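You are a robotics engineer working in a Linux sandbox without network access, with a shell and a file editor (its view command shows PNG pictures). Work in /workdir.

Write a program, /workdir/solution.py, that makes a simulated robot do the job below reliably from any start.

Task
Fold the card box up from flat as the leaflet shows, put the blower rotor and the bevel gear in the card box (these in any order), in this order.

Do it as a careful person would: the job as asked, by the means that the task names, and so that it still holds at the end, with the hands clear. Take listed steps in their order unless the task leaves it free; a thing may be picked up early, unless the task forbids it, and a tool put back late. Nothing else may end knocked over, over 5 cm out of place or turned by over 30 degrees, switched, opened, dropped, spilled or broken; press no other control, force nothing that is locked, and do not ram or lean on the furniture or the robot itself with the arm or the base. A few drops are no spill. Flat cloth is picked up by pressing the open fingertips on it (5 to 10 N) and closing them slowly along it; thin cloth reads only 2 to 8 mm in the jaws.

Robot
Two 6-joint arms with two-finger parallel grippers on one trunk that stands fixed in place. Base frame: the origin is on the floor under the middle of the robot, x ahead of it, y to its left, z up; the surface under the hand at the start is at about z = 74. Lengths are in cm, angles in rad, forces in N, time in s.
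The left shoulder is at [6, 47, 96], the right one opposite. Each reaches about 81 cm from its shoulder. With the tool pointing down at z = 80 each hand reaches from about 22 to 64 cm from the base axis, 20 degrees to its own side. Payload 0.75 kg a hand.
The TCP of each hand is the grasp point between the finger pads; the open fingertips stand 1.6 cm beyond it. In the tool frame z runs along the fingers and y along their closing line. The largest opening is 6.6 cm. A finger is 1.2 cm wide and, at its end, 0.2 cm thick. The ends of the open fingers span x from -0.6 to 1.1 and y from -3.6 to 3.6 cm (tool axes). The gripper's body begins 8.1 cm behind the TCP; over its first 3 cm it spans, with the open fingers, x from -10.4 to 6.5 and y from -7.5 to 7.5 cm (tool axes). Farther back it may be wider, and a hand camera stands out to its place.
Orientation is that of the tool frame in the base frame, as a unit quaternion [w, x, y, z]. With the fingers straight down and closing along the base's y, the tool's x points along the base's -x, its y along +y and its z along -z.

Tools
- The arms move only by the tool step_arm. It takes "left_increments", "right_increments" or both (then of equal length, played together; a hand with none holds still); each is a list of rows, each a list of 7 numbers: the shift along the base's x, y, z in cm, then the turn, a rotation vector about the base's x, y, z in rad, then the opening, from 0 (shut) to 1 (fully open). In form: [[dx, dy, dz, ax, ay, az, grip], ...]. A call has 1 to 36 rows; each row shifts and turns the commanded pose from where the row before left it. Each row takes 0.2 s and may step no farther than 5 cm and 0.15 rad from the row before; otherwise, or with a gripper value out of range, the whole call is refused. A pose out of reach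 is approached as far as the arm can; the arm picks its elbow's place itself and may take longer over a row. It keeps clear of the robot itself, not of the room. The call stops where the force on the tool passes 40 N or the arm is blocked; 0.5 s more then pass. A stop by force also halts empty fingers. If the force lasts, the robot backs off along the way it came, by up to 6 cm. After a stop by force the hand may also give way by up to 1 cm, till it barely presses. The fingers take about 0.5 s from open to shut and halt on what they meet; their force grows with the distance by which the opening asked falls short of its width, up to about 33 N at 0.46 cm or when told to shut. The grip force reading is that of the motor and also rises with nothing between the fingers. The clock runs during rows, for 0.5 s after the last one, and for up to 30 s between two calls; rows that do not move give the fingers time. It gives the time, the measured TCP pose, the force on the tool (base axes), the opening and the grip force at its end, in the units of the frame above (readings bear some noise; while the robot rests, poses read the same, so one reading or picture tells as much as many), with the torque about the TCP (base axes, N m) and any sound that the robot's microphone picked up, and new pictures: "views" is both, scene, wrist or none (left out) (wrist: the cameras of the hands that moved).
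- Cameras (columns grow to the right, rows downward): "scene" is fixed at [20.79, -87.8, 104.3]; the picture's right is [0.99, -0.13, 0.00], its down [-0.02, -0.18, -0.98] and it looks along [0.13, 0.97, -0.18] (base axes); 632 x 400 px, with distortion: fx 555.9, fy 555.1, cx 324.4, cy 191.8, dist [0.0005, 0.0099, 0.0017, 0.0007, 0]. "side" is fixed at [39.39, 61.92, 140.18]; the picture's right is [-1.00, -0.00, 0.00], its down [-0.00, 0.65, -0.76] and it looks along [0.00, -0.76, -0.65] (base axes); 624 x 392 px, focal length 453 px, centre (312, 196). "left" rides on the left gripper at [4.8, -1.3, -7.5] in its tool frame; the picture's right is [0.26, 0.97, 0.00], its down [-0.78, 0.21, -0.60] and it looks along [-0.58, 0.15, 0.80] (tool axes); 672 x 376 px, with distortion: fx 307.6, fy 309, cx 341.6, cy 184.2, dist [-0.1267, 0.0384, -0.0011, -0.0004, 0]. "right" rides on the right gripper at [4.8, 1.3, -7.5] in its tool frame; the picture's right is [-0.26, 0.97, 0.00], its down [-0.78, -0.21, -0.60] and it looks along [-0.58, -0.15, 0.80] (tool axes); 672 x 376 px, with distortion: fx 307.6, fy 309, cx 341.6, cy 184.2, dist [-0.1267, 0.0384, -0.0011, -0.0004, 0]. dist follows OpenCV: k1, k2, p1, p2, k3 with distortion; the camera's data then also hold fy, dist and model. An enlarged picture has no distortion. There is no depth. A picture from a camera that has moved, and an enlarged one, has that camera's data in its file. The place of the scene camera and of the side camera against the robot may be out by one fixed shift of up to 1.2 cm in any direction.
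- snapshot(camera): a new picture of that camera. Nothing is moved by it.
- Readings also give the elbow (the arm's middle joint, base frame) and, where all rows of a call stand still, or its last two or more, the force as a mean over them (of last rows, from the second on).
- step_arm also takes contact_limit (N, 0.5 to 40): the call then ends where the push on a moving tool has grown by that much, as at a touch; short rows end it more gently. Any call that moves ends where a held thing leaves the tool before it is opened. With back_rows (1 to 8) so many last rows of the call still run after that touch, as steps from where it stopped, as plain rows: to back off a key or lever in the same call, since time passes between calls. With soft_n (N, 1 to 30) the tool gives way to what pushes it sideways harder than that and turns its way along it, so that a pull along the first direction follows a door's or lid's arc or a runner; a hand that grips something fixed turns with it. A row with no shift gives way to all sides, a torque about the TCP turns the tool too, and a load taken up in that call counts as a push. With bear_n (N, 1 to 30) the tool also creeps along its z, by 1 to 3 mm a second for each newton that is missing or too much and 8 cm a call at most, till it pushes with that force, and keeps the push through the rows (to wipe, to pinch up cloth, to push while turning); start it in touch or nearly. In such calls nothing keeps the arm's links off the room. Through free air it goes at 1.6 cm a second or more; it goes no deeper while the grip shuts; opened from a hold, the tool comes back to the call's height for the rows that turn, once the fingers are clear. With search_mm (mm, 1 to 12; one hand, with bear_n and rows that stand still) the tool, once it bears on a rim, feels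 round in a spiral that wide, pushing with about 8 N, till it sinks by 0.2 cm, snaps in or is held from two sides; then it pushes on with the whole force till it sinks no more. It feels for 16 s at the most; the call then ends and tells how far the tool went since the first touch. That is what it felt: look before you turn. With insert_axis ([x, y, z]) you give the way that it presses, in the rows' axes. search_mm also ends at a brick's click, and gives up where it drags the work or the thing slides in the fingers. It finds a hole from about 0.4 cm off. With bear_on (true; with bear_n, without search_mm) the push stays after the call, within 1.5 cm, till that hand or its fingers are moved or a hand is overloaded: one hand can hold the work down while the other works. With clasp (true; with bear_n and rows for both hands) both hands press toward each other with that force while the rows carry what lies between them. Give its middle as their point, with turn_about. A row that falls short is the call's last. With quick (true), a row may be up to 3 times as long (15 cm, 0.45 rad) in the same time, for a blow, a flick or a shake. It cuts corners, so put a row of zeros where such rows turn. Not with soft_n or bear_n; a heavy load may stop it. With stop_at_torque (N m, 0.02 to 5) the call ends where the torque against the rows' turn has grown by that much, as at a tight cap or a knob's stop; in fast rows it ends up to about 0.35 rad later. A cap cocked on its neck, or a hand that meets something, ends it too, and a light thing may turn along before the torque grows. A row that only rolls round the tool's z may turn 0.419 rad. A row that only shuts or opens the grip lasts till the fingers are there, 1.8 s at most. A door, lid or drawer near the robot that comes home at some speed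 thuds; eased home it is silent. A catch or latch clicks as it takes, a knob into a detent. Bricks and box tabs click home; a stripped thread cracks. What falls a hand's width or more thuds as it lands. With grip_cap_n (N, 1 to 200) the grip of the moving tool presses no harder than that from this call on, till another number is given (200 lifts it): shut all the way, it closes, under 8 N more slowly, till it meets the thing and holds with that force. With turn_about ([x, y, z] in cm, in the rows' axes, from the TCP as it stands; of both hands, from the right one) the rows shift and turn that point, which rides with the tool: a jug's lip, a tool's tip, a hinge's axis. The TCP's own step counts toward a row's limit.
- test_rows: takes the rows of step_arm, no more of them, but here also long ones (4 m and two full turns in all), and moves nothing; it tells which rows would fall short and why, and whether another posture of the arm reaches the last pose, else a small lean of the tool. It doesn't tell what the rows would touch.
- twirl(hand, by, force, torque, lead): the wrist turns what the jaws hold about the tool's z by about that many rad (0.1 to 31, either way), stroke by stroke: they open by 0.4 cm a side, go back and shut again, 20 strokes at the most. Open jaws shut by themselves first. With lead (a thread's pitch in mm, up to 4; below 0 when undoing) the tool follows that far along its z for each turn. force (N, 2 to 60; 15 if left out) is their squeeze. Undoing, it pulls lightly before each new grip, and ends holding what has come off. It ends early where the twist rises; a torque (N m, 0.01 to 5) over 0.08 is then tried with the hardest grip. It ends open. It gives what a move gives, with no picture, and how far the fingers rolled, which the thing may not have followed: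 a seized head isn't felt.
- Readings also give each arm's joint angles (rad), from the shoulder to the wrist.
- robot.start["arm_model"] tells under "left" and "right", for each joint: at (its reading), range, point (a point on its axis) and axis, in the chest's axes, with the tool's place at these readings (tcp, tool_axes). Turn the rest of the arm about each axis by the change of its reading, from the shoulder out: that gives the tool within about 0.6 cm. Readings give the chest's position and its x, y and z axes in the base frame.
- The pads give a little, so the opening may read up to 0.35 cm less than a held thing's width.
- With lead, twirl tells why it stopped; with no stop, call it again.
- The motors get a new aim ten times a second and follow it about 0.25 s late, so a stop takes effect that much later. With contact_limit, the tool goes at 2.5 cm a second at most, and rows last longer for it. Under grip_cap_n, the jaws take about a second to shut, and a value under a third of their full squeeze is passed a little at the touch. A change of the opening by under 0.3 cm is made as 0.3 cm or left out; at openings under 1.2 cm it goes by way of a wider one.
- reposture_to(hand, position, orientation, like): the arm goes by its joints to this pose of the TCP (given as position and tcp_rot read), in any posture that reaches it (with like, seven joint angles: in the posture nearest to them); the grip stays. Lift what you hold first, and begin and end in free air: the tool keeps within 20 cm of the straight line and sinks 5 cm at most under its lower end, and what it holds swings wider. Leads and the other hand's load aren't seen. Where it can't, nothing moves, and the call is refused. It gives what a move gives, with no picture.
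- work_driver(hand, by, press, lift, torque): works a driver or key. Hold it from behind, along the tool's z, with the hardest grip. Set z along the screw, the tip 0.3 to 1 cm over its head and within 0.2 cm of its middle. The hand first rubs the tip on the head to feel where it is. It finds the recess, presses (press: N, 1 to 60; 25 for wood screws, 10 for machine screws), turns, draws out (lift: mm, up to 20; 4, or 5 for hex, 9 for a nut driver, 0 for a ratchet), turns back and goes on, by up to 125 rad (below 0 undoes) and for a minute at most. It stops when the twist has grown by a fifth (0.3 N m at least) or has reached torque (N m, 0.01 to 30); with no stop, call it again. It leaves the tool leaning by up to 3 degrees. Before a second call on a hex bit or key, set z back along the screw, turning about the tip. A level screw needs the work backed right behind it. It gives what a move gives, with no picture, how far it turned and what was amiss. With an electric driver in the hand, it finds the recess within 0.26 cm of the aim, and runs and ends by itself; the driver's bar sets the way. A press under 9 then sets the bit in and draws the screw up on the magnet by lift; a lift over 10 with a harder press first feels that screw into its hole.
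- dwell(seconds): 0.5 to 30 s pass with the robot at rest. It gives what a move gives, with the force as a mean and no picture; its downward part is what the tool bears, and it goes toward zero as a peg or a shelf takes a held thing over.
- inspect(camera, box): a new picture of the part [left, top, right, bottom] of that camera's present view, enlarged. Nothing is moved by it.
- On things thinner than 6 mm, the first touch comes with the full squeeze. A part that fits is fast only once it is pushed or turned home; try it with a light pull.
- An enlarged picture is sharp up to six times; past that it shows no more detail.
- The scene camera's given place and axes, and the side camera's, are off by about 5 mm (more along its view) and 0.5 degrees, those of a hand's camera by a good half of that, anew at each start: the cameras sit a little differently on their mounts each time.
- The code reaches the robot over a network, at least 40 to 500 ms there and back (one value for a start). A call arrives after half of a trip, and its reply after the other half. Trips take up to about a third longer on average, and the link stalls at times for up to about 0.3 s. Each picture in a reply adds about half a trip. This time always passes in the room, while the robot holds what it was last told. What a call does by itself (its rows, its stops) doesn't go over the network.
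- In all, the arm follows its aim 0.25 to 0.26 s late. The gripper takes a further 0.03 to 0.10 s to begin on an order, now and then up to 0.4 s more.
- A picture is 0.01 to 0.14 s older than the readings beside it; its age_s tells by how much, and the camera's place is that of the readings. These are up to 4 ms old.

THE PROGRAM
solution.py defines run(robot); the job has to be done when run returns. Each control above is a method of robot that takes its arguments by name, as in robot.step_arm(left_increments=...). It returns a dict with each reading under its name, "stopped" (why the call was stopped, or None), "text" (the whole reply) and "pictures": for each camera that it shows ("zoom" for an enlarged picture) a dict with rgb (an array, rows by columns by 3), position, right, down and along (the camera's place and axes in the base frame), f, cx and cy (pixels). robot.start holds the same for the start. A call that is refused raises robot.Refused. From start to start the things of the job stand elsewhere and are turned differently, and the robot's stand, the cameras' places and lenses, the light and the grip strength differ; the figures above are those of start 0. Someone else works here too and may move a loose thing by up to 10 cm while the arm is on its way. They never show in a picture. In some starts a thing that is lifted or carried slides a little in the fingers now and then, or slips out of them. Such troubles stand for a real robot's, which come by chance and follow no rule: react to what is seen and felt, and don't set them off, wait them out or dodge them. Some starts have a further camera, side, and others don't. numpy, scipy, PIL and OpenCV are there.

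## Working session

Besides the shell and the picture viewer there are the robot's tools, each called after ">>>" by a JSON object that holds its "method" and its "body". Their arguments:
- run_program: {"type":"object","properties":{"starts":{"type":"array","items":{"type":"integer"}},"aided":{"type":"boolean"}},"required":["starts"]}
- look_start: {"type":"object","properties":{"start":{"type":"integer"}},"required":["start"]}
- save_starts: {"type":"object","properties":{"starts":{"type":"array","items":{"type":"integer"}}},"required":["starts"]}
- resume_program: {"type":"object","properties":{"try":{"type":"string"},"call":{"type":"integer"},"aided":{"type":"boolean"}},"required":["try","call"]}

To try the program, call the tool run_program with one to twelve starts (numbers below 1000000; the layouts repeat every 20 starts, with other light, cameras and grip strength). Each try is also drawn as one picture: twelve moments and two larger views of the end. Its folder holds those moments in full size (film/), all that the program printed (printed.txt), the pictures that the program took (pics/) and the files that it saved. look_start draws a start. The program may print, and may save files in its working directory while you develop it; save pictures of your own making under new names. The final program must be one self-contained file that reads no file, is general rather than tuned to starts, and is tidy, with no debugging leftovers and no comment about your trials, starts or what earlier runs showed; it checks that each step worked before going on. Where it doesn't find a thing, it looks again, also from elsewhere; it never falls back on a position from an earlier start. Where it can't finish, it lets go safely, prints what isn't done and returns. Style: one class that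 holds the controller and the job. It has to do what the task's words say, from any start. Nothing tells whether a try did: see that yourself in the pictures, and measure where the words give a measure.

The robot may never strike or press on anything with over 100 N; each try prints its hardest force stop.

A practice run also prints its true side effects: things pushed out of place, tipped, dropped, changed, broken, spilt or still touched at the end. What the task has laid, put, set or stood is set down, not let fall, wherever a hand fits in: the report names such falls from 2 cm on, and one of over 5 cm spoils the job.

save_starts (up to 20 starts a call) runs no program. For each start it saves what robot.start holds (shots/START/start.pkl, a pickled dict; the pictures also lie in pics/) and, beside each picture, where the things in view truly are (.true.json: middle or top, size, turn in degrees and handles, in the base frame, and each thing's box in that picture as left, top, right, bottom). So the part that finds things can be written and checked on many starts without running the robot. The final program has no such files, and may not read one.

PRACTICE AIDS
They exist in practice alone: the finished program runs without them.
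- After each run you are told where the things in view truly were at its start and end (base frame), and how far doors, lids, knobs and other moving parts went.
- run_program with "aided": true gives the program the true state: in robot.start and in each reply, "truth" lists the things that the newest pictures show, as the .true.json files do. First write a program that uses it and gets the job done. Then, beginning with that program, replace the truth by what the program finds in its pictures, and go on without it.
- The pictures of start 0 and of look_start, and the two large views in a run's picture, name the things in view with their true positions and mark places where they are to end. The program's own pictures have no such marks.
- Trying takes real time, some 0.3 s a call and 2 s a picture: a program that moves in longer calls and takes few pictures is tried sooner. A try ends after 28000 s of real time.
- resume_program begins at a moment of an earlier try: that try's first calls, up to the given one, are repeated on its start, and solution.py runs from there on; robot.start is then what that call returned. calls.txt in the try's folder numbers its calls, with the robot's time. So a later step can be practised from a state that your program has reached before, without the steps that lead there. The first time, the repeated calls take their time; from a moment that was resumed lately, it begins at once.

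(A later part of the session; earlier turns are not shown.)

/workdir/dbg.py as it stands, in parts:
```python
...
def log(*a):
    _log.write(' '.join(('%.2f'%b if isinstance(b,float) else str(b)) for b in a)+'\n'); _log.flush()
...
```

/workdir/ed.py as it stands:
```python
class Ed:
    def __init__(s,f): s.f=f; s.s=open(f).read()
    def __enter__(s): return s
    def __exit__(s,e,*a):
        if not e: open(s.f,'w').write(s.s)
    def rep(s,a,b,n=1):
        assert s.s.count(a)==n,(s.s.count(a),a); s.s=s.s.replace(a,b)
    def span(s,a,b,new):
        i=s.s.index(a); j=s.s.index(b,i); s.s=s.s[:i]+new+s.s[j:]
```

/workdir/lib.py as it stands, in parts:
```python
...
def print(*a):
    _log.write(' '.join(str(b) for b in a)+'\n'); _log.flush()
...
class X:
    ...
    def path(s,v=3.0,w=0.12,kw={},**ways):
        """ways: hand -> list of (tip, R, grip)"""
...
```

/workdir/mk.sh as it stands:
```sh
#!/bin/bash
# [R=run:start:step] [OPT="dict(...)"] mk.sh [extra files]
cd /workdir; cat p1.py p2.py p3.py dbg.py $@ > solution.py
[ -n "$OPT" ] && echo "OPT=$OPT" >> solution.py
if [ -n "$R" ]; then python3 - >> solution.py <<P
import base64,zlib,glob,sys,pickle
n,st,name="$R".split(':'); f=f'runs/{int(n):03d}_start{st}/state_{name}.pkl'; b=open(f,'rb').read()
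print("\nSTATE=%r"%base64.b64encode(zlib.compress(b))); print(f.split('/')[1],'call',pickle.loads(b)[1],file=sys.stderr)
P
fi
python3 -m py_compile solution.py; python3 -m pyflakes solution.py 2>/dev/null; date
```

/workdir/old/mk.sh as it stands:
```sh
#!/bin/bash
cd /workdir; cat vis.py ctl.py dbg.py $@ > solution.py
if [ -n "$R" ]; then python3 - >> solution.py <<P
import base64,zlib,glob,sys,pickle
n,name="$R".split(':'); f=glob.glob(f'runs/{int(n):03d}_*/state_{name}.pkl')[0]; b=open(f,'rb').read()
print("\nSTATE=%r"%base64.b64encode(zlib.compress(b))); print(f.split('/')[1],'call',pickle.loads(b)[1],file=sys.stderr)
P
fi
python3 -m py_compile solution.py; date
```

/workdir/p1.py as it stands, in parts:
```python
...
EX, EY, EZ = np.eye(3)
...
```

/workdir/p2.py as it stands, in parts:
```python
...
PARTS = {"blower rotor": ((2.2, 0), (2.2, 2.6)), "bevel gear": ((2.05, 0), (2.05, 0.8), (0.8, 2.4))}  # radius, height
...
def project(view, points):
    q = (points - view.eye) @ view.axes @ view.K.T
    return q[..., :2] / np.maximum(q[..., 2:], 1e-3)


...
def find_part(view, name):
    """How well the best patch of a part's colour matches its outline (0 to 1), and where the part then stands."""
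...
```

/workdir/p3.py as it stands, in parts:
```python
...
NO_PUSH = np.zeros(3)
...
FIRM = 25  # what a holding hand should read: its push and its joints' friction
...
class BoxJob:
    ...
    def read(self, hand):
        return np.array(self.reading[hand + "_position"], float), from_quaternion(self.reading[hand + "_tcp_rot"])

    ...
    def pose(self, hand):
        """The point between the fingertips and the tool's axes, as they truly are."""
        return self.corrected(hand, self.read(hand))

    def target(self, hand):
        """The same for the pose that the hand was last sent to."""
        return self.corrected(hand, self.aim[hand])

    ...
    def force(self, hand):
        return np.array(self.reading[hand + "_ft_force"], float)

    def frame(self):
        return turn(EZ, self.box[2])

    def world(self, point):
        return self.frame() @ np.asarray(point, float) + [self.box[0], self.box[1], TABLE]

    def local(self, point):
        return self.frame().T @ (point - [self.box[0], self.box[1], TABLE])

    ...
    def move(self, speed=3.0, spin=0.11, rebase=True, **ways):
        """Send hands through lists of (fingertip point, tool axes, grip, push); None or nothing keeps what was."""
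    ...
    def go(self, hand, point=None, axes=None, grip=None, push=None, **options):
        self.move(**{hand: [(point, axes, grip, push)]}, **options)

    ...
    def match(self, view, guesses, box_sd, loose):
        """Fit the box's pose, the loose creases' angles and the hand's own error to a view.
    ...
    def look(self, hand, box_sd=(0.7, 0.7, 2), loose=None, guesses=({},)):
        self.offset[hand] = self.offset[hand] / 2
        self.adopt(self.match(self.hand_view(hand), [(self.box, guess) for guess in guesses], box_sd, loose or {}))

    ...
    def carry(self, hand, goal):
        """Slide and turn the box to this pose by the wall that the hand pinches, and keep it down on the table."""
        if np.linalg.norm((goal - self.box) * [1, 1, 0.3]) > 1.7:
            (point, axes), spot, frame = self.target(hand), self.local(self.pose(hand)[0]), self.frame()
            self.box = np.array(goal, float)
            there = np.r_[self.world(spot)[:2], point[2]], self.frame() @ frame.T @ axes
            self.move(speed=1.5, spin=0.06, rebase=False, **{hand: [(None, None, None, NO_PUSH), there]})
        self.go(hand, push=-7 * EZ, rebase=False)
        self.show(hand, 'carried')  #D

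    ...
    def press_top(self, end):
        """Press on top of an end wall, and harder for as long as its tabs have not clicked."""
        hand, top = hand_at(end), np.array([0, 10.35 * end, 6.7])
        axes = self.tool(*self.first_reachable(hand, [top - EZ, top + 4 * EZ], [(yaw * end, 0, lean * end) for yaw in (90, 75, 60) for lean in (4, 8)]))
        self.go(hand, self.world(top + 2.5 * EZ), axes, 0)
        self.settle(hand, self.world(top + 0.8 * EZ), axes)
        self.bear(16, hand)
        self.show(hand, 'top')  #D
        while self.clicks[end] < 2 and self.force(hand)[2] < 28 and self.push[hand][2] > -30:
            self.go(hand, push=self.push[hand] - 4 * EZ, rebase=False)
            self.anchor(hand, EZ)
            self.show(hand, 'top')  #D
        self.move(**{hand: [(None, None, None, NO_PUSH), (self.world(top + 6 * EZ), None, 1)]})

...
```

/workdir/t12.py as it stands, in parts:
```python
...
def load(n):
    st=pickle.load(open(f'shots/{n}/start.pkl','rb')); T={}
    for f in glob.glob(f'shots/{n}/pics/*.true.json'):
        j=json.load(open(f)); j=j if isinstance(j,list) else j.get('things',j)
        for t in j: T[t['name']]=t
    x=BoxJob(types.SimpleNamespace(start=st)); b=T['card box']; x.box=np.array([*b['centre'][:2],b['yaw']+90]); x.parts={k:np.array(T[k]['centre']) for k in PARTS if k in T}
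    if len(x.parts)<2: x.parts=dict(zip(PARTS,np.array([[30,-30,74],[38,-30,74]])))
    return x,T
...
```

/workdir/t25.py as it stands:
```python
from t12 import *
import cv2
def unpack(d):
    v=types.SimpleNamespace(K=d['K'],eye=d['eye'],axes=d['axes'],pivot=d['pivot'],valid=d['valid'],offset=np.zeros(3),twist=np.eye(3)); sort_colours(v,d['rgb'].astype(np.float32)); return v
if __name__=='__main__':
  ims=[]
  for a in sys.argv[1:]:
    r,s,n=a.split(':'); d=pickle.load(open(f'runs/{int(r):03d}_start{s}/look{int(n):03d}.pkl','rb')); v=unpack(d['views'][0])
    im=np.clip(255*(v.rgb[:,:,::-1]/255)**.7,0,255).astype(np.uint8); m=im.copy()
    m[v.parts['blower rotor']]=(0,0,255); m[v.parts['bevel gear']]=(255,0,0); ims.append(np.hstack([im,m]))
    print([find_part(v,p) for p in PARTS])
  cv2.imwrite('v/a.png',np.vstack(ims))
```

```bash
cd /workdir; python3 - <<'E'
from ed import Ed
with Ed('p3.py') as e:
    e.span('''        """Slide and turn the box to this pose by the wall''','''        self.go(hand, push=-7 * EZ, rebase=False)''','''        """Slide and turn the box to this pose, round the tray's corner, by the wall that the hand pinches; then keep it down."""
        if np.linalg.norm((goal - self.box) * [1, 1, 0.3]) > 1.7:
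            (point, axes), spot, frame = self.target(hand), self.local(self.pose(hand)[0]), self.frame()
            corner = np.r_[self.box[0], goal[1:]] if goal[1] > self.box[1] else np.r_[goal[0], self.box[1], goal[2]]
            way = [(None, None, None, NO_PUSH)]
            for self.box in corner, np.array(goal, float):
                way.append((np.r_[self.world(spot)[:2], point[2]], self.frame() @ frame.T @ axes))
            self.move(speed=1.5, spin=0.06, rebase=False, **{hand: way})
''')
E
cp p3.py p3_tmp.py; sed -i 's/while self.clicks\[end\] < 2 and self.force(hand)\[2\] < 28/while self.force(hand)[2] < 28/' p3.py; R=88:32:16 OPT="dict(until='crease')" ./mk.sh; cp p3_tmp.py p3.py; grep -h 'STEP.*pick_part blower' runs/08[0-8]*/log.txt | sed 's/.*| //' | awk '{print $8,$9,$11,$12}' | tr '\n' ';'
```

```text
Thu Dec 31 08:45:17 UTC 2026
Rt88 Ri91 Lt89 Li90;Rt88 Ri91 Lt87 Li92;Rt86 Ri93 Lt86 Li93;Rt87 Ri92 Lt87 Li92;Rt82 Ri97 Lt86 Li94;Rt88 Ri91 Lt90 Li89;Rt86 Ri93 Lt86 Li94;Rt88 Ri91 Lt87 Li93;Rt88 Ri92 Lt88 Li92;Rt87 Ri93 Lt90 Li89;Rt86 Ri93 Lt87 Li92;Rt88 Ri92 Lt86 Li94;Rt88 Ri92 Lt84 Li95;Rt88 Ri91 Lt89 Li91;Rt89 Ri90 Lt87 Li93;Rt89 Ri90 Lt92 Li87;Rt88 Ri92 Lt92 Li87;Rt87 Ri93 Lt87 Li93;Rt87 Ri93 Lt86 Li93;Rt87 Ri93 Lt86 Li93;Rt88 Ri92 Lt88 Li91;Rt88 Ri92 Lt88 Li91;Rt87 Ri93 Lt83 Li96;Rt88 Ri91 Lt88 Li91;Rt87 Ri92 Lt86 Li93;Rt90 Ri90 Lt88 Li92;Rt87 Ri92 Lt86 Li93;Rt88 Ri91 Lt87 Li93;Rt81 Ri98 Lt86 Li94;Rt88 Ri91 Lt88 Li92;Rt91 Ri88 Lt86 Li93;Rt88 Ri91 Lt87 Li92;Rt87 Ri92 Lt89 Li90;088_start32 call 263
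```

>>> {"method": "resume_program", "body": {"try": "088_start32", "call": 263, "aided": true}}

```text
start 32: the program ran to its end; ended at 514 s after 32 calls; force stops 0; side effects: om box front is still touched; picture: runs/092_start32/film.png
truly, at the start (base frame, cm): card box middle [31.8, 13.2, 74.1], turned -103.0 degrees; blower rotor middle [23.5, -17.2, 75.7], turned -107.0 degrees; card box inside top [32.2, 13.1, 74.3], turned -103.0 degrees; bevel gear middle [31.1, -19.5, 75.6], turned -107.0 degrees; card box back wall middle [41.4, 11.1, 74.1], turned to 0.0 degrees (shut 90.0, open 0.0); card box left back ear middle [44.2, 24.3, 74.1], turned to 0.0 degrees (shut 90.0, open 0.0); card box left outer wall middle [34.9, 26.9, 74.1], turned to 0.0 degrees (shut 90.0, open 0.0); card box left wall top middle [35.7, 30.3, 74.1], turned to 0.0 degrees (shut 90.0, open 0.0); card box front wall middle [22.2, 15.4, 74.1], turned to 0.0 degrees (shut 90.0, open 0.0); card box left inner wall middle [36.4, 33.6, 74.1], turned to 0.0 degrees (shut 90.0, open 0.0); box leaflet middle [64.4, 17.2, 87.3], turned -104.0 degrees; card box left front ear middle [25.4, 28.5, 74.1], turned to 0.0 degrees (shut 90.0, open 0.0); card box right back ear middle [38.3, -2.0, 74.1], turned to 0.0 degrees (shut 90.0, open 0.0); card box right outer wall middle [28.7, -0.4, 74.1], turned to 0.0 degrees (shut 90.0, open 0.0); order tray middle [27.3, -18.4, 74.6], turned -107.0 degrees; card box right inner wall middle [27.2, -7.2, 74.1], turned to 0.0 degrees (shut 90.0, open 0.0)
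truly, at the end (base frame, cm): card box middle [31.0, 9.8, 74.2], turned -91.0 degrees; blower rotor middle [23.5, -17.2, 75.7], turned -107.0 degrees; card box inside top [31.4, 9.8, 74.3], turned -91.0 degrees; bevel gear middle [31.1, -19.5, 75.6], turned -107.0 degrees; card box front wall middle [24.2, 9.8, 77.3], turned to 88.5 degrees (shut 90.0, open 0.0); card box left front ear middle [27.3, 20.3, 77.3], turned to 90.3 degrees (shut 90.0, open 0.0); card box right wall top middle [30.9, -0.7, 80.5], turned to 87.6 degrees (shut 90.0, open 0.0); card box right inner wall middle [30.9, -0.4, 77.4], turned to 91.7 degrees (shut 90.0, open 0.0); card box right outer wall middle [30.9, -1.1, 77.3], turned to 89.5 degrees (shut 90.0, open 0.0); card box right front ear middle [27.1, -0.7, 77.3], turned to 89.6 degrees (shut 90.0, open 0.0); card box right back ear middle [34.7, -0.8, 77.3], turned to 89.6 degrees (shut 90.0, open 0.0); card box left back ear middle [34.9, 20.3, 77.3], turned to 89.5 degrees (shut 90.0, open 0.0); card box left outer wall middle [31.1, 23.8, 74.2], turned to 0.3 degrees (shut 90.0, open 0.0); card box back wall middle [37.8, 9.7, 77.3], turned to 86.7 degrees (shut 90.0, open 0.0); card box left wall top middle [31.1, 27.3, 74.2], turned to 0.1 degrees (shut 90.0, open 0.0); card box left inner wall middle [31.2, 30.7, 74.2], turned to -0.1 degrees (shut 90.0, open 0.0)
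truly, parts that move: card box back wall turns from 90 (shut) to 0 (open) degrees: 0 at the start, 0 to 146.4 on the way, 86.7 at the end; card box left back ear turns from 90 (shut) to 0 (open) degrees: 0 at the start, -27.9 to 150.9 on the way, 89.5 at the end; card box left outer wall turns from 90 (shut) to 0 (open) degrees: 0 at the start, -0.5 to 0.8 on the way, 0.3 at the end; card box left wall top turns from 90 (shut) to 0 (open) degrees: 0 at the start, 0 to 0.2 on the way, 0.1 at the end; card box front wall turns from 90 (shut) to 0 (open) degrees: 0 at the start, 0 to 141.6 on the way, 88.5 at the end; card box left inner wall turns from 90 (shut) to 0 (open) degrees: 0 at the start, -0.1 to 0 on the way, -0.1 at the end; card box left front ear turns from 90 (shut) to 0 (open) degrees: 0 at the start, -14 to 152.1 on the way, 90.3 at the end; card box right back ear turns from 90 (shut) to 0 (open) degrees: 0 at the start, -27.9 to 149.8 on the way, 89.6 at the end
```

```bash
cd /workdir; cat runs/092_start32/log.txt | cut -c1-200; grep -h -A4 "click, click" runs/08[38]_start*/log.txt | grep ' top ' | cut -c1-130 | head -30
```

```text
STEP 16 roll_flap -1 call 263 t456 | F84 B87 rf87 lf90 rb89 lb90 Ro50 Rt27 Ri2 Lo0 box[31.2  9.9  0. ] t0
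 axes left (90, -1, 18)
 look41 l 9+111/68 box [-0.1 -0.2  0.4] dz -0.51 w [ 0.7 -1.9 -2.4] F85 B84 rf85 lf84 rb91 lb83 Ro51 Rt24 Ri3
 pinched t466 l [-6.6  3.2  3.1] F [1. 1. 2.] op 0.2/32 | F88 B87 rf87 lf90 rb89 lb90 Ro50 Rt27 Ri1 box[30.9  9.6 -1. ] t0
 carried t468 l [-6.7  3.2  3. ] F [-1.  2.  7.] op 0.2/33 | F89 B87 rf87 lf90 rb89 lb90 Ro50 Rt27 Ri1 box[30.9  9.7 -1. ] t0
 look42 r 15+166/103 box [-0.1  0.2 -0.3] dz -0.07 w [ 0.2  1.3 -0.1] F85 B84 rf84 lf84 rb92 lb83 Ro53 Rt21
 axes right (0, 0, -3)
 look43 r 13+140/48 box [-0.   0.4 -0.4] dz -0.04 w [ 0.1  1.1 -0. ] F85 B84 rf84 lf84 rb92 lb83 Ro53 Rt21
   m[-0.0 0.1 -0.2] [-4 -10 2] [-0.1 -10.5 7.6] H[-0.1 0.0 -0.0] [-1 2 7] [-6.5 3.0 3.0] F89 B87 rf90 lf90 rb90 lb90 Ro90 Rt61 Ri10 box[30.8  9.7 -1. ] t0
   m[0.0 -0.4 0.1] [-1 2 5] [-0.1 -9.6 4.1] H[-0.1 0.0 -0.0] [0 0 8] [-6.5 3.0 3.0] F89 B87 rf90 lf90 rb90 lb90 Ro90 Rt99 Ri31 box[30.8  9.7 -1. ] t0
   m[0.0 -0.1 0.2] [3 10 4] [0.1 -9.8 2.8] H[-0.1 -0.0 -0.0] [-0 -0 7] [-6.5 3.0 3.0] F89 B87 rf90 lf90 rb90 lb90 Ro90 Rt99 Ri61 box[30.8  9.6 -2. ] t0
 shut t488 r [  0.1 -10.2   1.7] F [ 1.  0. 10.] op 2.0/33 | F89 B87 rf90 lf90 rb90 lb90 Ro89 Rt86 Ri80 box[30.8  9.5 -2. ] t0
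  # ['heard: click, click']
 shut t493 r [ -3.  -10.5   1.3] F [4. 3. 0.] op 0.8/33 | F88 B87 rf90 lf90 rb90 lb90 Ro90 Rt82 Ri99 box[30.9  9.8 -1. ] t0
 down t495 r [ -3.1 -10.5   1.2] F [ 2.  3. 14.] op 0.9/12 | F88 B87 rf90 lf90 rb90 lb90 Ro90 Rt82 Ri99 box[30.8  9.7 -2. ] t0
 look44 r 21+241/65 box [-0.   0.1  0.8] dz 0.00 w [ 0.2  1.1 -0.1] F85 B84 rf84 lf84 rb92 lb83 Ro91 Rt85 Ri95
 axes right (-90, 0, -4)
 top t508 r [  0.  -10.3   6.6] F [ 3.  7. 21.] op 0.0/26 | F89 B87 rf90 lf90 rb90 lb90 Ro90 Rt87 Ri92 box[30.8  9.7 -2. ] t0
 top t509 r [  0.  -10.3   6.6] F [ 4.  7. 24.] op 0.0/26 | F89 B87 rf90 lf90 rb90 lb90 Ro90 Rt87 Ri92 box[30.8  9.7 -2. ] t0
 top t510 r [  0.  -10.3   6.6] F [ 5. 10. 27.] op 0.0/26 | F89 B87 rf90 lf90 rb90 lb90 Ro90 Rt87 Ri92 box[30.8  9.7 -2. ] t0
 top t511 r [  0.  -10.3   6.6] F [ 8. 13. 30.] op 0.0/26 | F89 B87 rf90 lf90 rb90 lb90 Ro90 Rt88 Ri92 box[30.8  9.7 -2. ] t0
STEP 17 crease_flap 1 call 295 t513 | F88 B87 rf90 lf90 rb90 lb90 Ro90 Rt88 Ri92 box[31.   9.8 -1. ] t0
stop
 top t468 r [ -0.2 -10.4   6.5] F [ 4.  8. 14.] op 0.0/26 | F87 B88 rf90 lf88 rb90 lb86 Ro90 Rt82 Ri98 box[31.8 10.1 -1. ] t0
 top t560 l [-0.1 10.7  6.5] F [ 2. -3. 17.] op 0.0/26 | F87 B87 rf90 lf90 rb90 lb90 Ro90 Rt82 Ri97 Lo90 Lt85 Li95 box[32.3  6.8 -
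 top t538 r [  0.  -10.5   6.7] F [ 4.  7. 18.] op 0.0/24 | F89 B89 rf90 lf87 rb90 lb87 Ro90 Rt88 Ri91 box[31.8 10.6  1. ] t0
 top t628 l [-0.  10.3  6.7] F [-1.  1. 23.] op 0.0/23 | F88 B90 rf90 lf90 rb90 lb90 Ro90 Rt88 Ri91 Lo90 Lt89 Li90 box[32.5  6.6  
 top t525 l [-0.1 10.3  6.7] F [ 2. -3. 20.] op 0.0/25 | F86 B89 rf90 lf90 rb90 lb90 Ro90 Rt86 Ri93 Lo90 Lt86 Li94 box[32.7  6.   
 top t569 r [  0.  -10.5   6.7] F [ 1.  2. 20.] op 0.0/25 | F86 B87 rf90 lf90 rb90 lb88 Ro90 Rt88 Ri91 box[32.8 10.1 -4. ] t0
 top t666 l [ 0.1 10.4  6.7] F [ 6. -5. 16.] op 0.0/25 | F86 B87 rf90 lf90 rb90 lb90 Ro90 Rt88 Ri91 Lo90 Lt87 Li93 box[32.2  6.  -
 top t422 r [ -0.1 -10.4   6.6] F [ 2.  3. 18.] op 0.0/26 | F87 B88 rf90 lf87 rb90 lb86 Ro90 Rt87 Ri92 box[31.3 10.5 -1. ] t0
 top t503 l [-0.  10.3  6.7] F [ 3. -3. 22.] op 0.0/26 | F87 B89 rf90 lf90 rb90 lb90 Ro90 Rt88 Ri92 Lo90 Lt88 Li92 box[32.   6.4  
 top t540 r [  0.1 -10.6   6.3] F [ 4.  4. 18.] op 0.0/22 | F85 B88 rf90 lf84 rb90 lb40 Ro90 Rt88 Ri92 Lt1 Li1 box[32.  10.2  1. ]
 top t465 r [ -0.  -10.4   6.8] F [ 3.  7. 22.] op 0.0/26 | F87 B88 rf90 lf91 rb90 lb90 Ro90 Rt87 Ri93 box[31.3 10.5 -1. ] t0
 top t551 l [ 0.  10.4  6.7] F [ 1. -2. 17.] op 0.0/26 | F87 B88 rf90 lf90 rb90 lb90 Ro90 Rt87 Ri93 Lo90 Lt90 Li89 box[32.6  7.   
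 top t533 r [ -0.  -10.5   6.2] F [ 1.  4. 21.] op 0.0/24 | F84 B88 rf90 lf87 rb90 lb88 Ro90 Rt86 Ri94 box[31.9 10.5  1. ] t0
 top t623 l [ 0.  10.3  6.5] F [ 5. -5. 16.] op 0.0/25 | F86 B88 rf90 lf90 rb90 lb90 Ro90 Rt86 Ri93 Lo90 Lt87 Li92 box[32.5  6.   
 top t420 r [ -0.  -10.5   6.4] F [ 3.  6. 19.] op 0.0/26 | F87 B88 rf90 lf86 rb90 lb88 Ro90 Rt88 Ri92 box[32.2 10.5 -1. ] t0
 top t502 l [-0.1 10.4  6.7] F [ 4. -6. 16.] op 0.0/26 | F87 B88 rf90 lf90 rb90 lb90 Ro90 Rt88 Ri92 Lo90 Lt85 Li94 box[32.4  6.8 -
 top t533 r [ -0.  -10.6   6.6] F [ 4.  8. 16.] op 0.0/24 | F89 B87 rf90 lf90 rb90 lb92 Ro90 Rt88 Ri92 box[32.9 10.6 -1. ] t0
 top t628 l [-0.  10.2  6.7] F [ 4. -2. 21.] op 0.0/23 | F89 B88 rf90 lf90 rb90 lb90 Ro90 Rt88 Ri92 Lo90 Lt84 Li95 box[33.   6.7 -
 top t433 r [ -0.  -10.4   6.5] F [ 4.  6. 17.] op 0.0/21 | F87 B87 rf90 lf91 rb90 lb90 Ro90 Rt86 Ri93 Lo0 box[31.4 10.3 -1. ] t0
 top t520 l [-0.2 10.4  6.5] F [ 3. -4. 16.] op 0.0/20 | F87 B88 rf90 lf90 rb90 lb90 Ro90 Rt87 Ri92 Lo90 Lt85 Li95 box[32.3  6.   
 top t432 r [ -0.  -10.5   6.6] F [ 5.  8. 20.] op 0.0/24 | F87 B87 rf90 lf92 rb90 lb90 Ro90 Rt89 Ri90 Lo0 box[33.3  9.8 -1. ] t0
 top t516 l [-0.1 10.4  6.7] F [ 4. -4. 17.] op 0.0/26 | F87 B87 rf90 lf90 rb90 lb90 Ro90 Rt90 Ri90 Lo90 Lt87 Li93 box[32.3  5.8  
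 top t940 r [ -0.1 -10.6   6.7] F [-2. -3. 20.] op 0.0/24 | F87 B90 rf90 lf90 rb90 lb90 Ro90 Rt87 Ri92 box[33.6 10.2 -1. ] t0
 top t1035 l [-0.  10.6  6.5] F [ 2. -2. 14.] op 0.0/24 | F87 B89 rf90 lf90 rb90 lb90 Ro90 Rt87 Ri92 Lo90 Lt85 Li94 box[32.6  7.5 
 top t457 r [ -0.  -10.2   6.5] F [ 1.  4. 18.] op 0.0/26 | F87 B88 rf90 lf87 rb90 lb87 Ro90 Rt87 Ri92 Lo1 box[33.6  9.9 -1. ] t0
 top t546 l [-0.1 10.2  6.7] F [ 2. -1. 21.] op 0.0/26 | F87 B88 rf90 lf90 rb90 lb90 Ro90 Rt88 Ri91 Lo90 Lt86 Li93 box[32.6  6.6 -
 top t508 r [ -0.2 -10.6   6.4] F [ 3.  5. 17.] op 0.0/26 | F86 B87 rf90 lf90 rb90 lb90 Ro90 Rt80 Ri99 Lo1 box[33.2 10.4 -1. ] t0
 top t596 l [-0.1 10.3  6.6] F [ 2. -1. 24.] op 0.0/24 | F86 B89 rf90 lf90 rb90 lb90 Ro90 Rt81 Ri98 Lo90 Lt86 Li94 box[32.7  6.1  
 top t446 r [ -0.1 -10.4   6.7] F [ 5.  4. 21.] op 0.0/22 | F86 B86 rf90 lf89 rb90 lb92 Ro90 Rt88 Ri92 box[30.8  9.2  2. ] t0
 top t531 l [-0.2 10.3  6.6] F [ 3. -4. 18.] op 0.0/22 | F86 B89 rf90 lf90 rb90 lb90 Ro90 Rt88 Ri91 Lo90 Lt87 Li92 box[33.   7.7  
```

```bash
cd /workdir; python3 - <<'E'
from ed import Ed
with Ed('p3.py') as e:
    e.rep("while self.clicks[end] < 2 and self.force(hand)[2] < 28 and self.push[hand][2] > -30:","while self.force(hand)[2] < FIRM and self.push[hand][2] > -30:")
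    e.rep('"""Press on top of an end wall, and harder for as long as its tabs have not clicked."""','"""Press firmly on top of an end wall, so that its tabs go right home."""')
E
cat > t31.py <<'E'
from t25 import *
import os,re
from multiprocessing import Pool
def one(a):
    f,T=a; d=pickle.load(open(f,'rb')); v=unpack(d['views'][0]); out=[]
    for name in PARTS:
        t=np.array(T[name]['centre']); 
        px=project(v,t); base=v.parts[name].copy()
        s,p=find_part(v,name)
        m=np.uint8(base); cv2.circle(m,tuple(np.int32(np.clip(px,-3000,3000))),int(307*6/np.linalg.norm(t-v.eye)),0,-1); v.parts[name]=m>0
        s2,p2=find_part(v,name); out.append((name,round(s2,2),p2,f))
    return out
if __name__=='__main__':
    jobs=[]
    for d in sorted(glob.glob('runs/08[378]_start*')):
        t=open(d+'/log.txt').read()
        for blk in t.split('STEP ')[1:]:
            if re.match(r'\d+ survey',blk):
                k=int(blk.split()[0])+1
                if not os.path.exists(f'{d}/state_{k}.pkl'): continue
                T=pickle.load(open(f'{d}/state_{k}.pkl','rb'))[0]['T']
                if all(n in T for n in PARTS): jobs+=[(f'{d}/look{int(n):03d}.pkl',T) for n in re.findall(r'look(\d+)',blk)]
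    with Pool(2) as P: R=sum(P.map(one,jobs),[])
    print(len(jobs))
    for name in PARTS:
        for r in sorted([r for r in R if r[0]==name],key=lambda r:-r[1])[:10]: print(r)
E
OMP_NUM_THREADS=1 python3 t31.py
```

```text
346
('blower rotor', 0.68, array([27.1, -0.6, 74. ]), 'runs/088_start21/look001.pkl')
('blower rotor', 0.48, array([ 25.5, -10.9,  74. ]), 'runs/083_start15/look004.pkl')
('blower rotor', 0.24, array([ 25.8, -18.7,  74. ]), 'runs/083_start15/look017.pkl')
('blower rotor', 0.21, array([ 30.1, -25.4,  74. ]), 'runs/087_start26/look021.pkl')
('blower rotor', 0.2, array([28.7, -3.1, 74. ]), 'runs/088_start21/look002.pkl')
('blower rotor', 0.18, array([ 26. , -18.8,  74. ]), 'runs/083_start15/look008.pkl')
('blower rotor', 0.16, array([ 32.7, -26.9,  74. ]), 'runs/083_start11/look002.pkl')
('blower rotor', 0.16, array([ 49.4, -23.9,  74. ]), 'runs/087_start34/look010.pkl')
('blower rotor', 0.15, array([ 49.5, -30. ,  74. ]), 'runs/083_start12/look004.pkl')
('blower rotor', 0.15, array([ 25.3, -19. ,  74. ]), 'runs/083_start4/look026.pkl')
('bevel gear', 0.72, array([ 30.2, -23.2,  74. ]), 'runs/087_start37/look002.pkl')
('bevel gear', 0.64, array([ 30.3, -23.6,  74. ]), 'runs/088_start57/look002.pkl')
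('bevel gear', 0.62, array([ 30.6, -23.7,  74. ]), 'runs/088_start57/look035.pkl')
('bevel gear', 0.54, array([ 30.4, -23.9,  74. ]), 'runs/088_start57/look046.pkl')
('bevel gear', 0.53, array([ 30.3, -23.9,  74. ]), 'runs/087_start37/look008.pkl')
('bevel gear', 0.43, array([ 33.3, -26.1,  74. ]), 'runs/088_start47/look002.pkl')
('bevel gear', 0.35, array([ 29.8, -23.8,  74. ]), 'runs/088_start57/look008.pkl')
('bevel gear', 0.35, array([ 30.4, -24.2,  74. ]), 'runs/088_start57/look056.pkl')
('bevel gear', 0.33, array([ 32.7, -26. ,  74. ]), 'runs/087_start27/look002.pkl')
('bevel gear', 0.26, array([24. , -7.6, 74. ]), 'runs/088_start23/look004.pkl')
```

```bash
cd /workdir && wc -l p1.py p2.py p3.py && cat mk.sh && cat p1.py
```

```text
  152 p1.py
  263 p2.py
  921 p3.py
 1336 total
#!/bin/bash
# [R=run:start:step] [OPT="dict(...)"] mk.sh [extra files]
cd /workdir; cat p1.py p2.py p3.py dbg.py $@ > solution.py
[ -n "$OPT" ] && echo "OPT=$OPT" >> solution.py
if [ -n "$R" ]; then python3 - >> solution.py <<P
import base64,zlib,glob,sys,pickle
n,st,name="$R".split(':'); f=f'runs/{int(n):03d}_start{st}/state_{name}.pkl'; b=open(f,'rb').read()
print("\nSTATE=%r"%base64.b64encode(zlib.compress(b))); print(f.split('/')[1],'call',pickle.loads(b)[1],file=sys.stderr)
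P
fi
python3 -m py_compile solution.py; python3 -m pyflakes solution.py 2>/dev/null; date
"""Fold a card box up from its flat blank, then put the blower rotor and the bevel gear in it.

The hands' cameras are matched against a model of the blank, which gives the box's pose, the angle of every
crease and the hands' own errors. The next step is always chosen from what was last seen.
Lengths are in cm, forces in N and angles in degrees.
"""
import collections
import copy
import itertools
import math
from types import SimpleNamespace

import cv2
import numpy as np
from scipy.ndimage import map_coordinates
from scipy.spatial.transform import Rotation

TABLE, TABLE_EDGE = 74.0, 25.0
HALF_CARD = 0.15
TIP = np.array([0.37, 0.0, 1.6])
OPEN = 6.6
HANDS = ("left", "right")
EX, EY, EZ = np.eye(3)


def sin(degrees):
    return math.sin(math.radians(degrees))


def cos(degrees):
    return math.cos(math.radians(degrees))


def turn(axis, degrees):
    return Rotation.from_rotvec(np.multiply(axis, math.radians(degrees))).as_matrix()


def rotvec(matrix):
    return Rotation.from_matrix(matrix).as_rotvec()


def from_rotvec(vector):
    return Rotation.from_rotvec(vector).as_matrix()


def from_quaternion(q):
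    return Rotation.from_quat([q[1], q[2], q[3], q[0]]).as_matrix()


def unit(v):
    v = np.asarray(v, float)
    return v / np.maximum(np.linalg.norm(v, axis=-1, keepdims=True), 1e-9)


# ---- The blank. Its frame: x across, y along, z up from the table. ----

def wall(side):
    return 1 + (side > 0)


def ear(side, end):
    return 3 + 2 * (side > 0) + (end > 0)


def outer(end):
    return 7 + 3 * (end > 0)


def build_panels():
    """Each panel: parent, hinge point, hinge axis, convex outline, which edges are cut."""
    panels = [None] * 13

    def add(index, parent, pivot, axis, outline, cut, sx=1, sy=1):
        points = np.array([(x * sx, y * sy, HALF_CARD) for x, y in outline])
        panels[index] = (parent, np.array([*pivot, HALF_CARD]), np.array(axis, float), points, cut)

    add(0, -1, (0, 0), EZ, [(-6.65, -10.8), (6.65, -10.8), (6.65, 10.8), (-6.65, 10.8)], ())
    for s in (-1, 1):
        add(wall(s), 0, (6.65 * s, 0), -s * EY, [(6.65, -10.5), (12.9, -10.5), (12.9, 10.5), (6.65, 10.5)], (1,), s)
        for e in (-1, 1):
            outline = [(6.95, 10.5), (12.72, 10.5), (12.45, 14.2), (11.15, 16.63), (7.3, 16.63), (6.95, 16.3)]
            add(ear(s, e), wall(s), (0, 10.5 * e), e * EX, outline, (1, 2, 3, 4, 5), s, e)
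        strips = ((10.8, 17.1, 6.73, 6.73), (17.1, 17.8, 6.33, 6.3), (17.8, 23.77, 6.3, 6.02))
        for k, (near, far, w0, w1) in enumerate(strips):
            add(outer(s) + k, outer(s) + k - 1 if k else 0, (0, near * s), s * EX,
                [(-w0, near), (w0, near), (w1, far), (-w1, far)], (1, 2, 3) if k == 2 else (1, 3), 1, s)
    return panels


PANELS = build_panels()
SLOTS = [np.array([3.47 * s, 10.155 * e]) for s in (-1, 1) for e in (-1, 1)]
SLOT_HALF = np.array([1.39, 0.225])


def build_outline():
    """Bounding planes of every panel, and points spread along all their edges."""
    planes, rim = [], []
    for index, (_, _, _, points, cut) in enumerate(PANELS):
        rows = [(*EZ, 2 * HALF_CARD, 1), (*-EZ, 0, 1)]
        for k, (a, b) in enumerate(zip(points, np.roll(points, -1, 0))):
            along = unit(b - a)
            out = np.cross(along, EZ)
            out *= np.sign(out @ (a - points.mean(0)))
            bulge = 0 if k in cut else 0.1
            rows.append((*out, out @ a + bulge, 2 if k in cut else 1))
            count = int(np.linalg.norm(b - a) / 0.55)
            for t in (np.arange(count) + 0.5) / max(count, 1):
                p = a + (b - a) * t + bulge * out
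                if not (abs(p[1]) > 23.7 and 1.9 < abs(p[0]) < 5):
                    rim += [(index, *(p + face * HALF_CARD * EZ), *along) for face in (-1, 1)]
        planes.append(np.array(rows))
    for slot in SLOTS:
        for s in (-1, 1):
            rim += [(0, slot[0] + x, slot[1] + s * SLOT_HALF[1], 2 * HALF_CARD, *EX) for x in (-0.9, -0.3, 0.3, 0.9)]
            rim.append((0, slot[0] + s * SLOT_HALF[0], slot[1], 2 * HALF_CARD, *EY))
    rim = np.array(rim)
    return planes, rim[:, 0].astype(int), rim[:, 1:4], rim[:, 4:]


PLANES, RIM_PANEL, RIM_POINT, RIM_ALONG = build_outline()
CARRIES = np.eye(13, dtype=bool)
for _child in range(1, 13):
    CARRIES[:, _child] |= CARRIES[:, PANELS[_child][0]]


def place_panels(box, angles):
    """Rotation and shift of each panel for a box pose (x, y, heading) and hinge angles, in degrees."""
    rotations, shifts = [turn(EZ, box[2])], [np.array([box[0], box[1], TABLE])]
    for (parent, pivot, axis, _, _), angle in zip(PANELS[1:], angles[1:]):
        r = turn(axis, angle)
        shifts.append(shifts[parent] + rotations[parent] @ (pivot - r @ pivot))
        rotations.append(rotations[parent] @ r)
    return np.array(rotations), np.array(shifts)


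def cast(placed, eye, rays):
    """What each ray meets first (0 nothing, 1 a card face, 2 a cut edge), how far along it, and on which panel."""
    label, depth, panel = np.zeros(len(rays), int), np.full(len(rays), np.inf), np.full(len(rays), -1)
    for index, (r, t, planes) in enumerate(zip(*placed, PLANES)):
        start, way = (eye - t) @ r, rays @ r
        slope = way @ planes[:, :3].T
        reach = (planes[:, 3] - planes[:, :3] @ start) / np.where(abs(slope) < 1e-9, 1e-9, slope)
        entries = np.where(slope < 0, reach, -np.inf)
        enter, leave = entries.max(1), np.where(slope >= 0, reach, np.inf).min(1)
        hit = (enter < leave) & (enter > 0) & (enter < depth)
        if index == 0:
            spot = (start + way * np.where(hit, enter, 0)[:, None])[:, :2]
            hit &= ~(abs(abs(spot) - SLOTS[-1]) < SLOT_HALF).all(1)
        label[hit], depth[hit], panel[hit] = planes[entries.argmax(1), 4][hit], enter[hit], index
    return label, depth, panel
```

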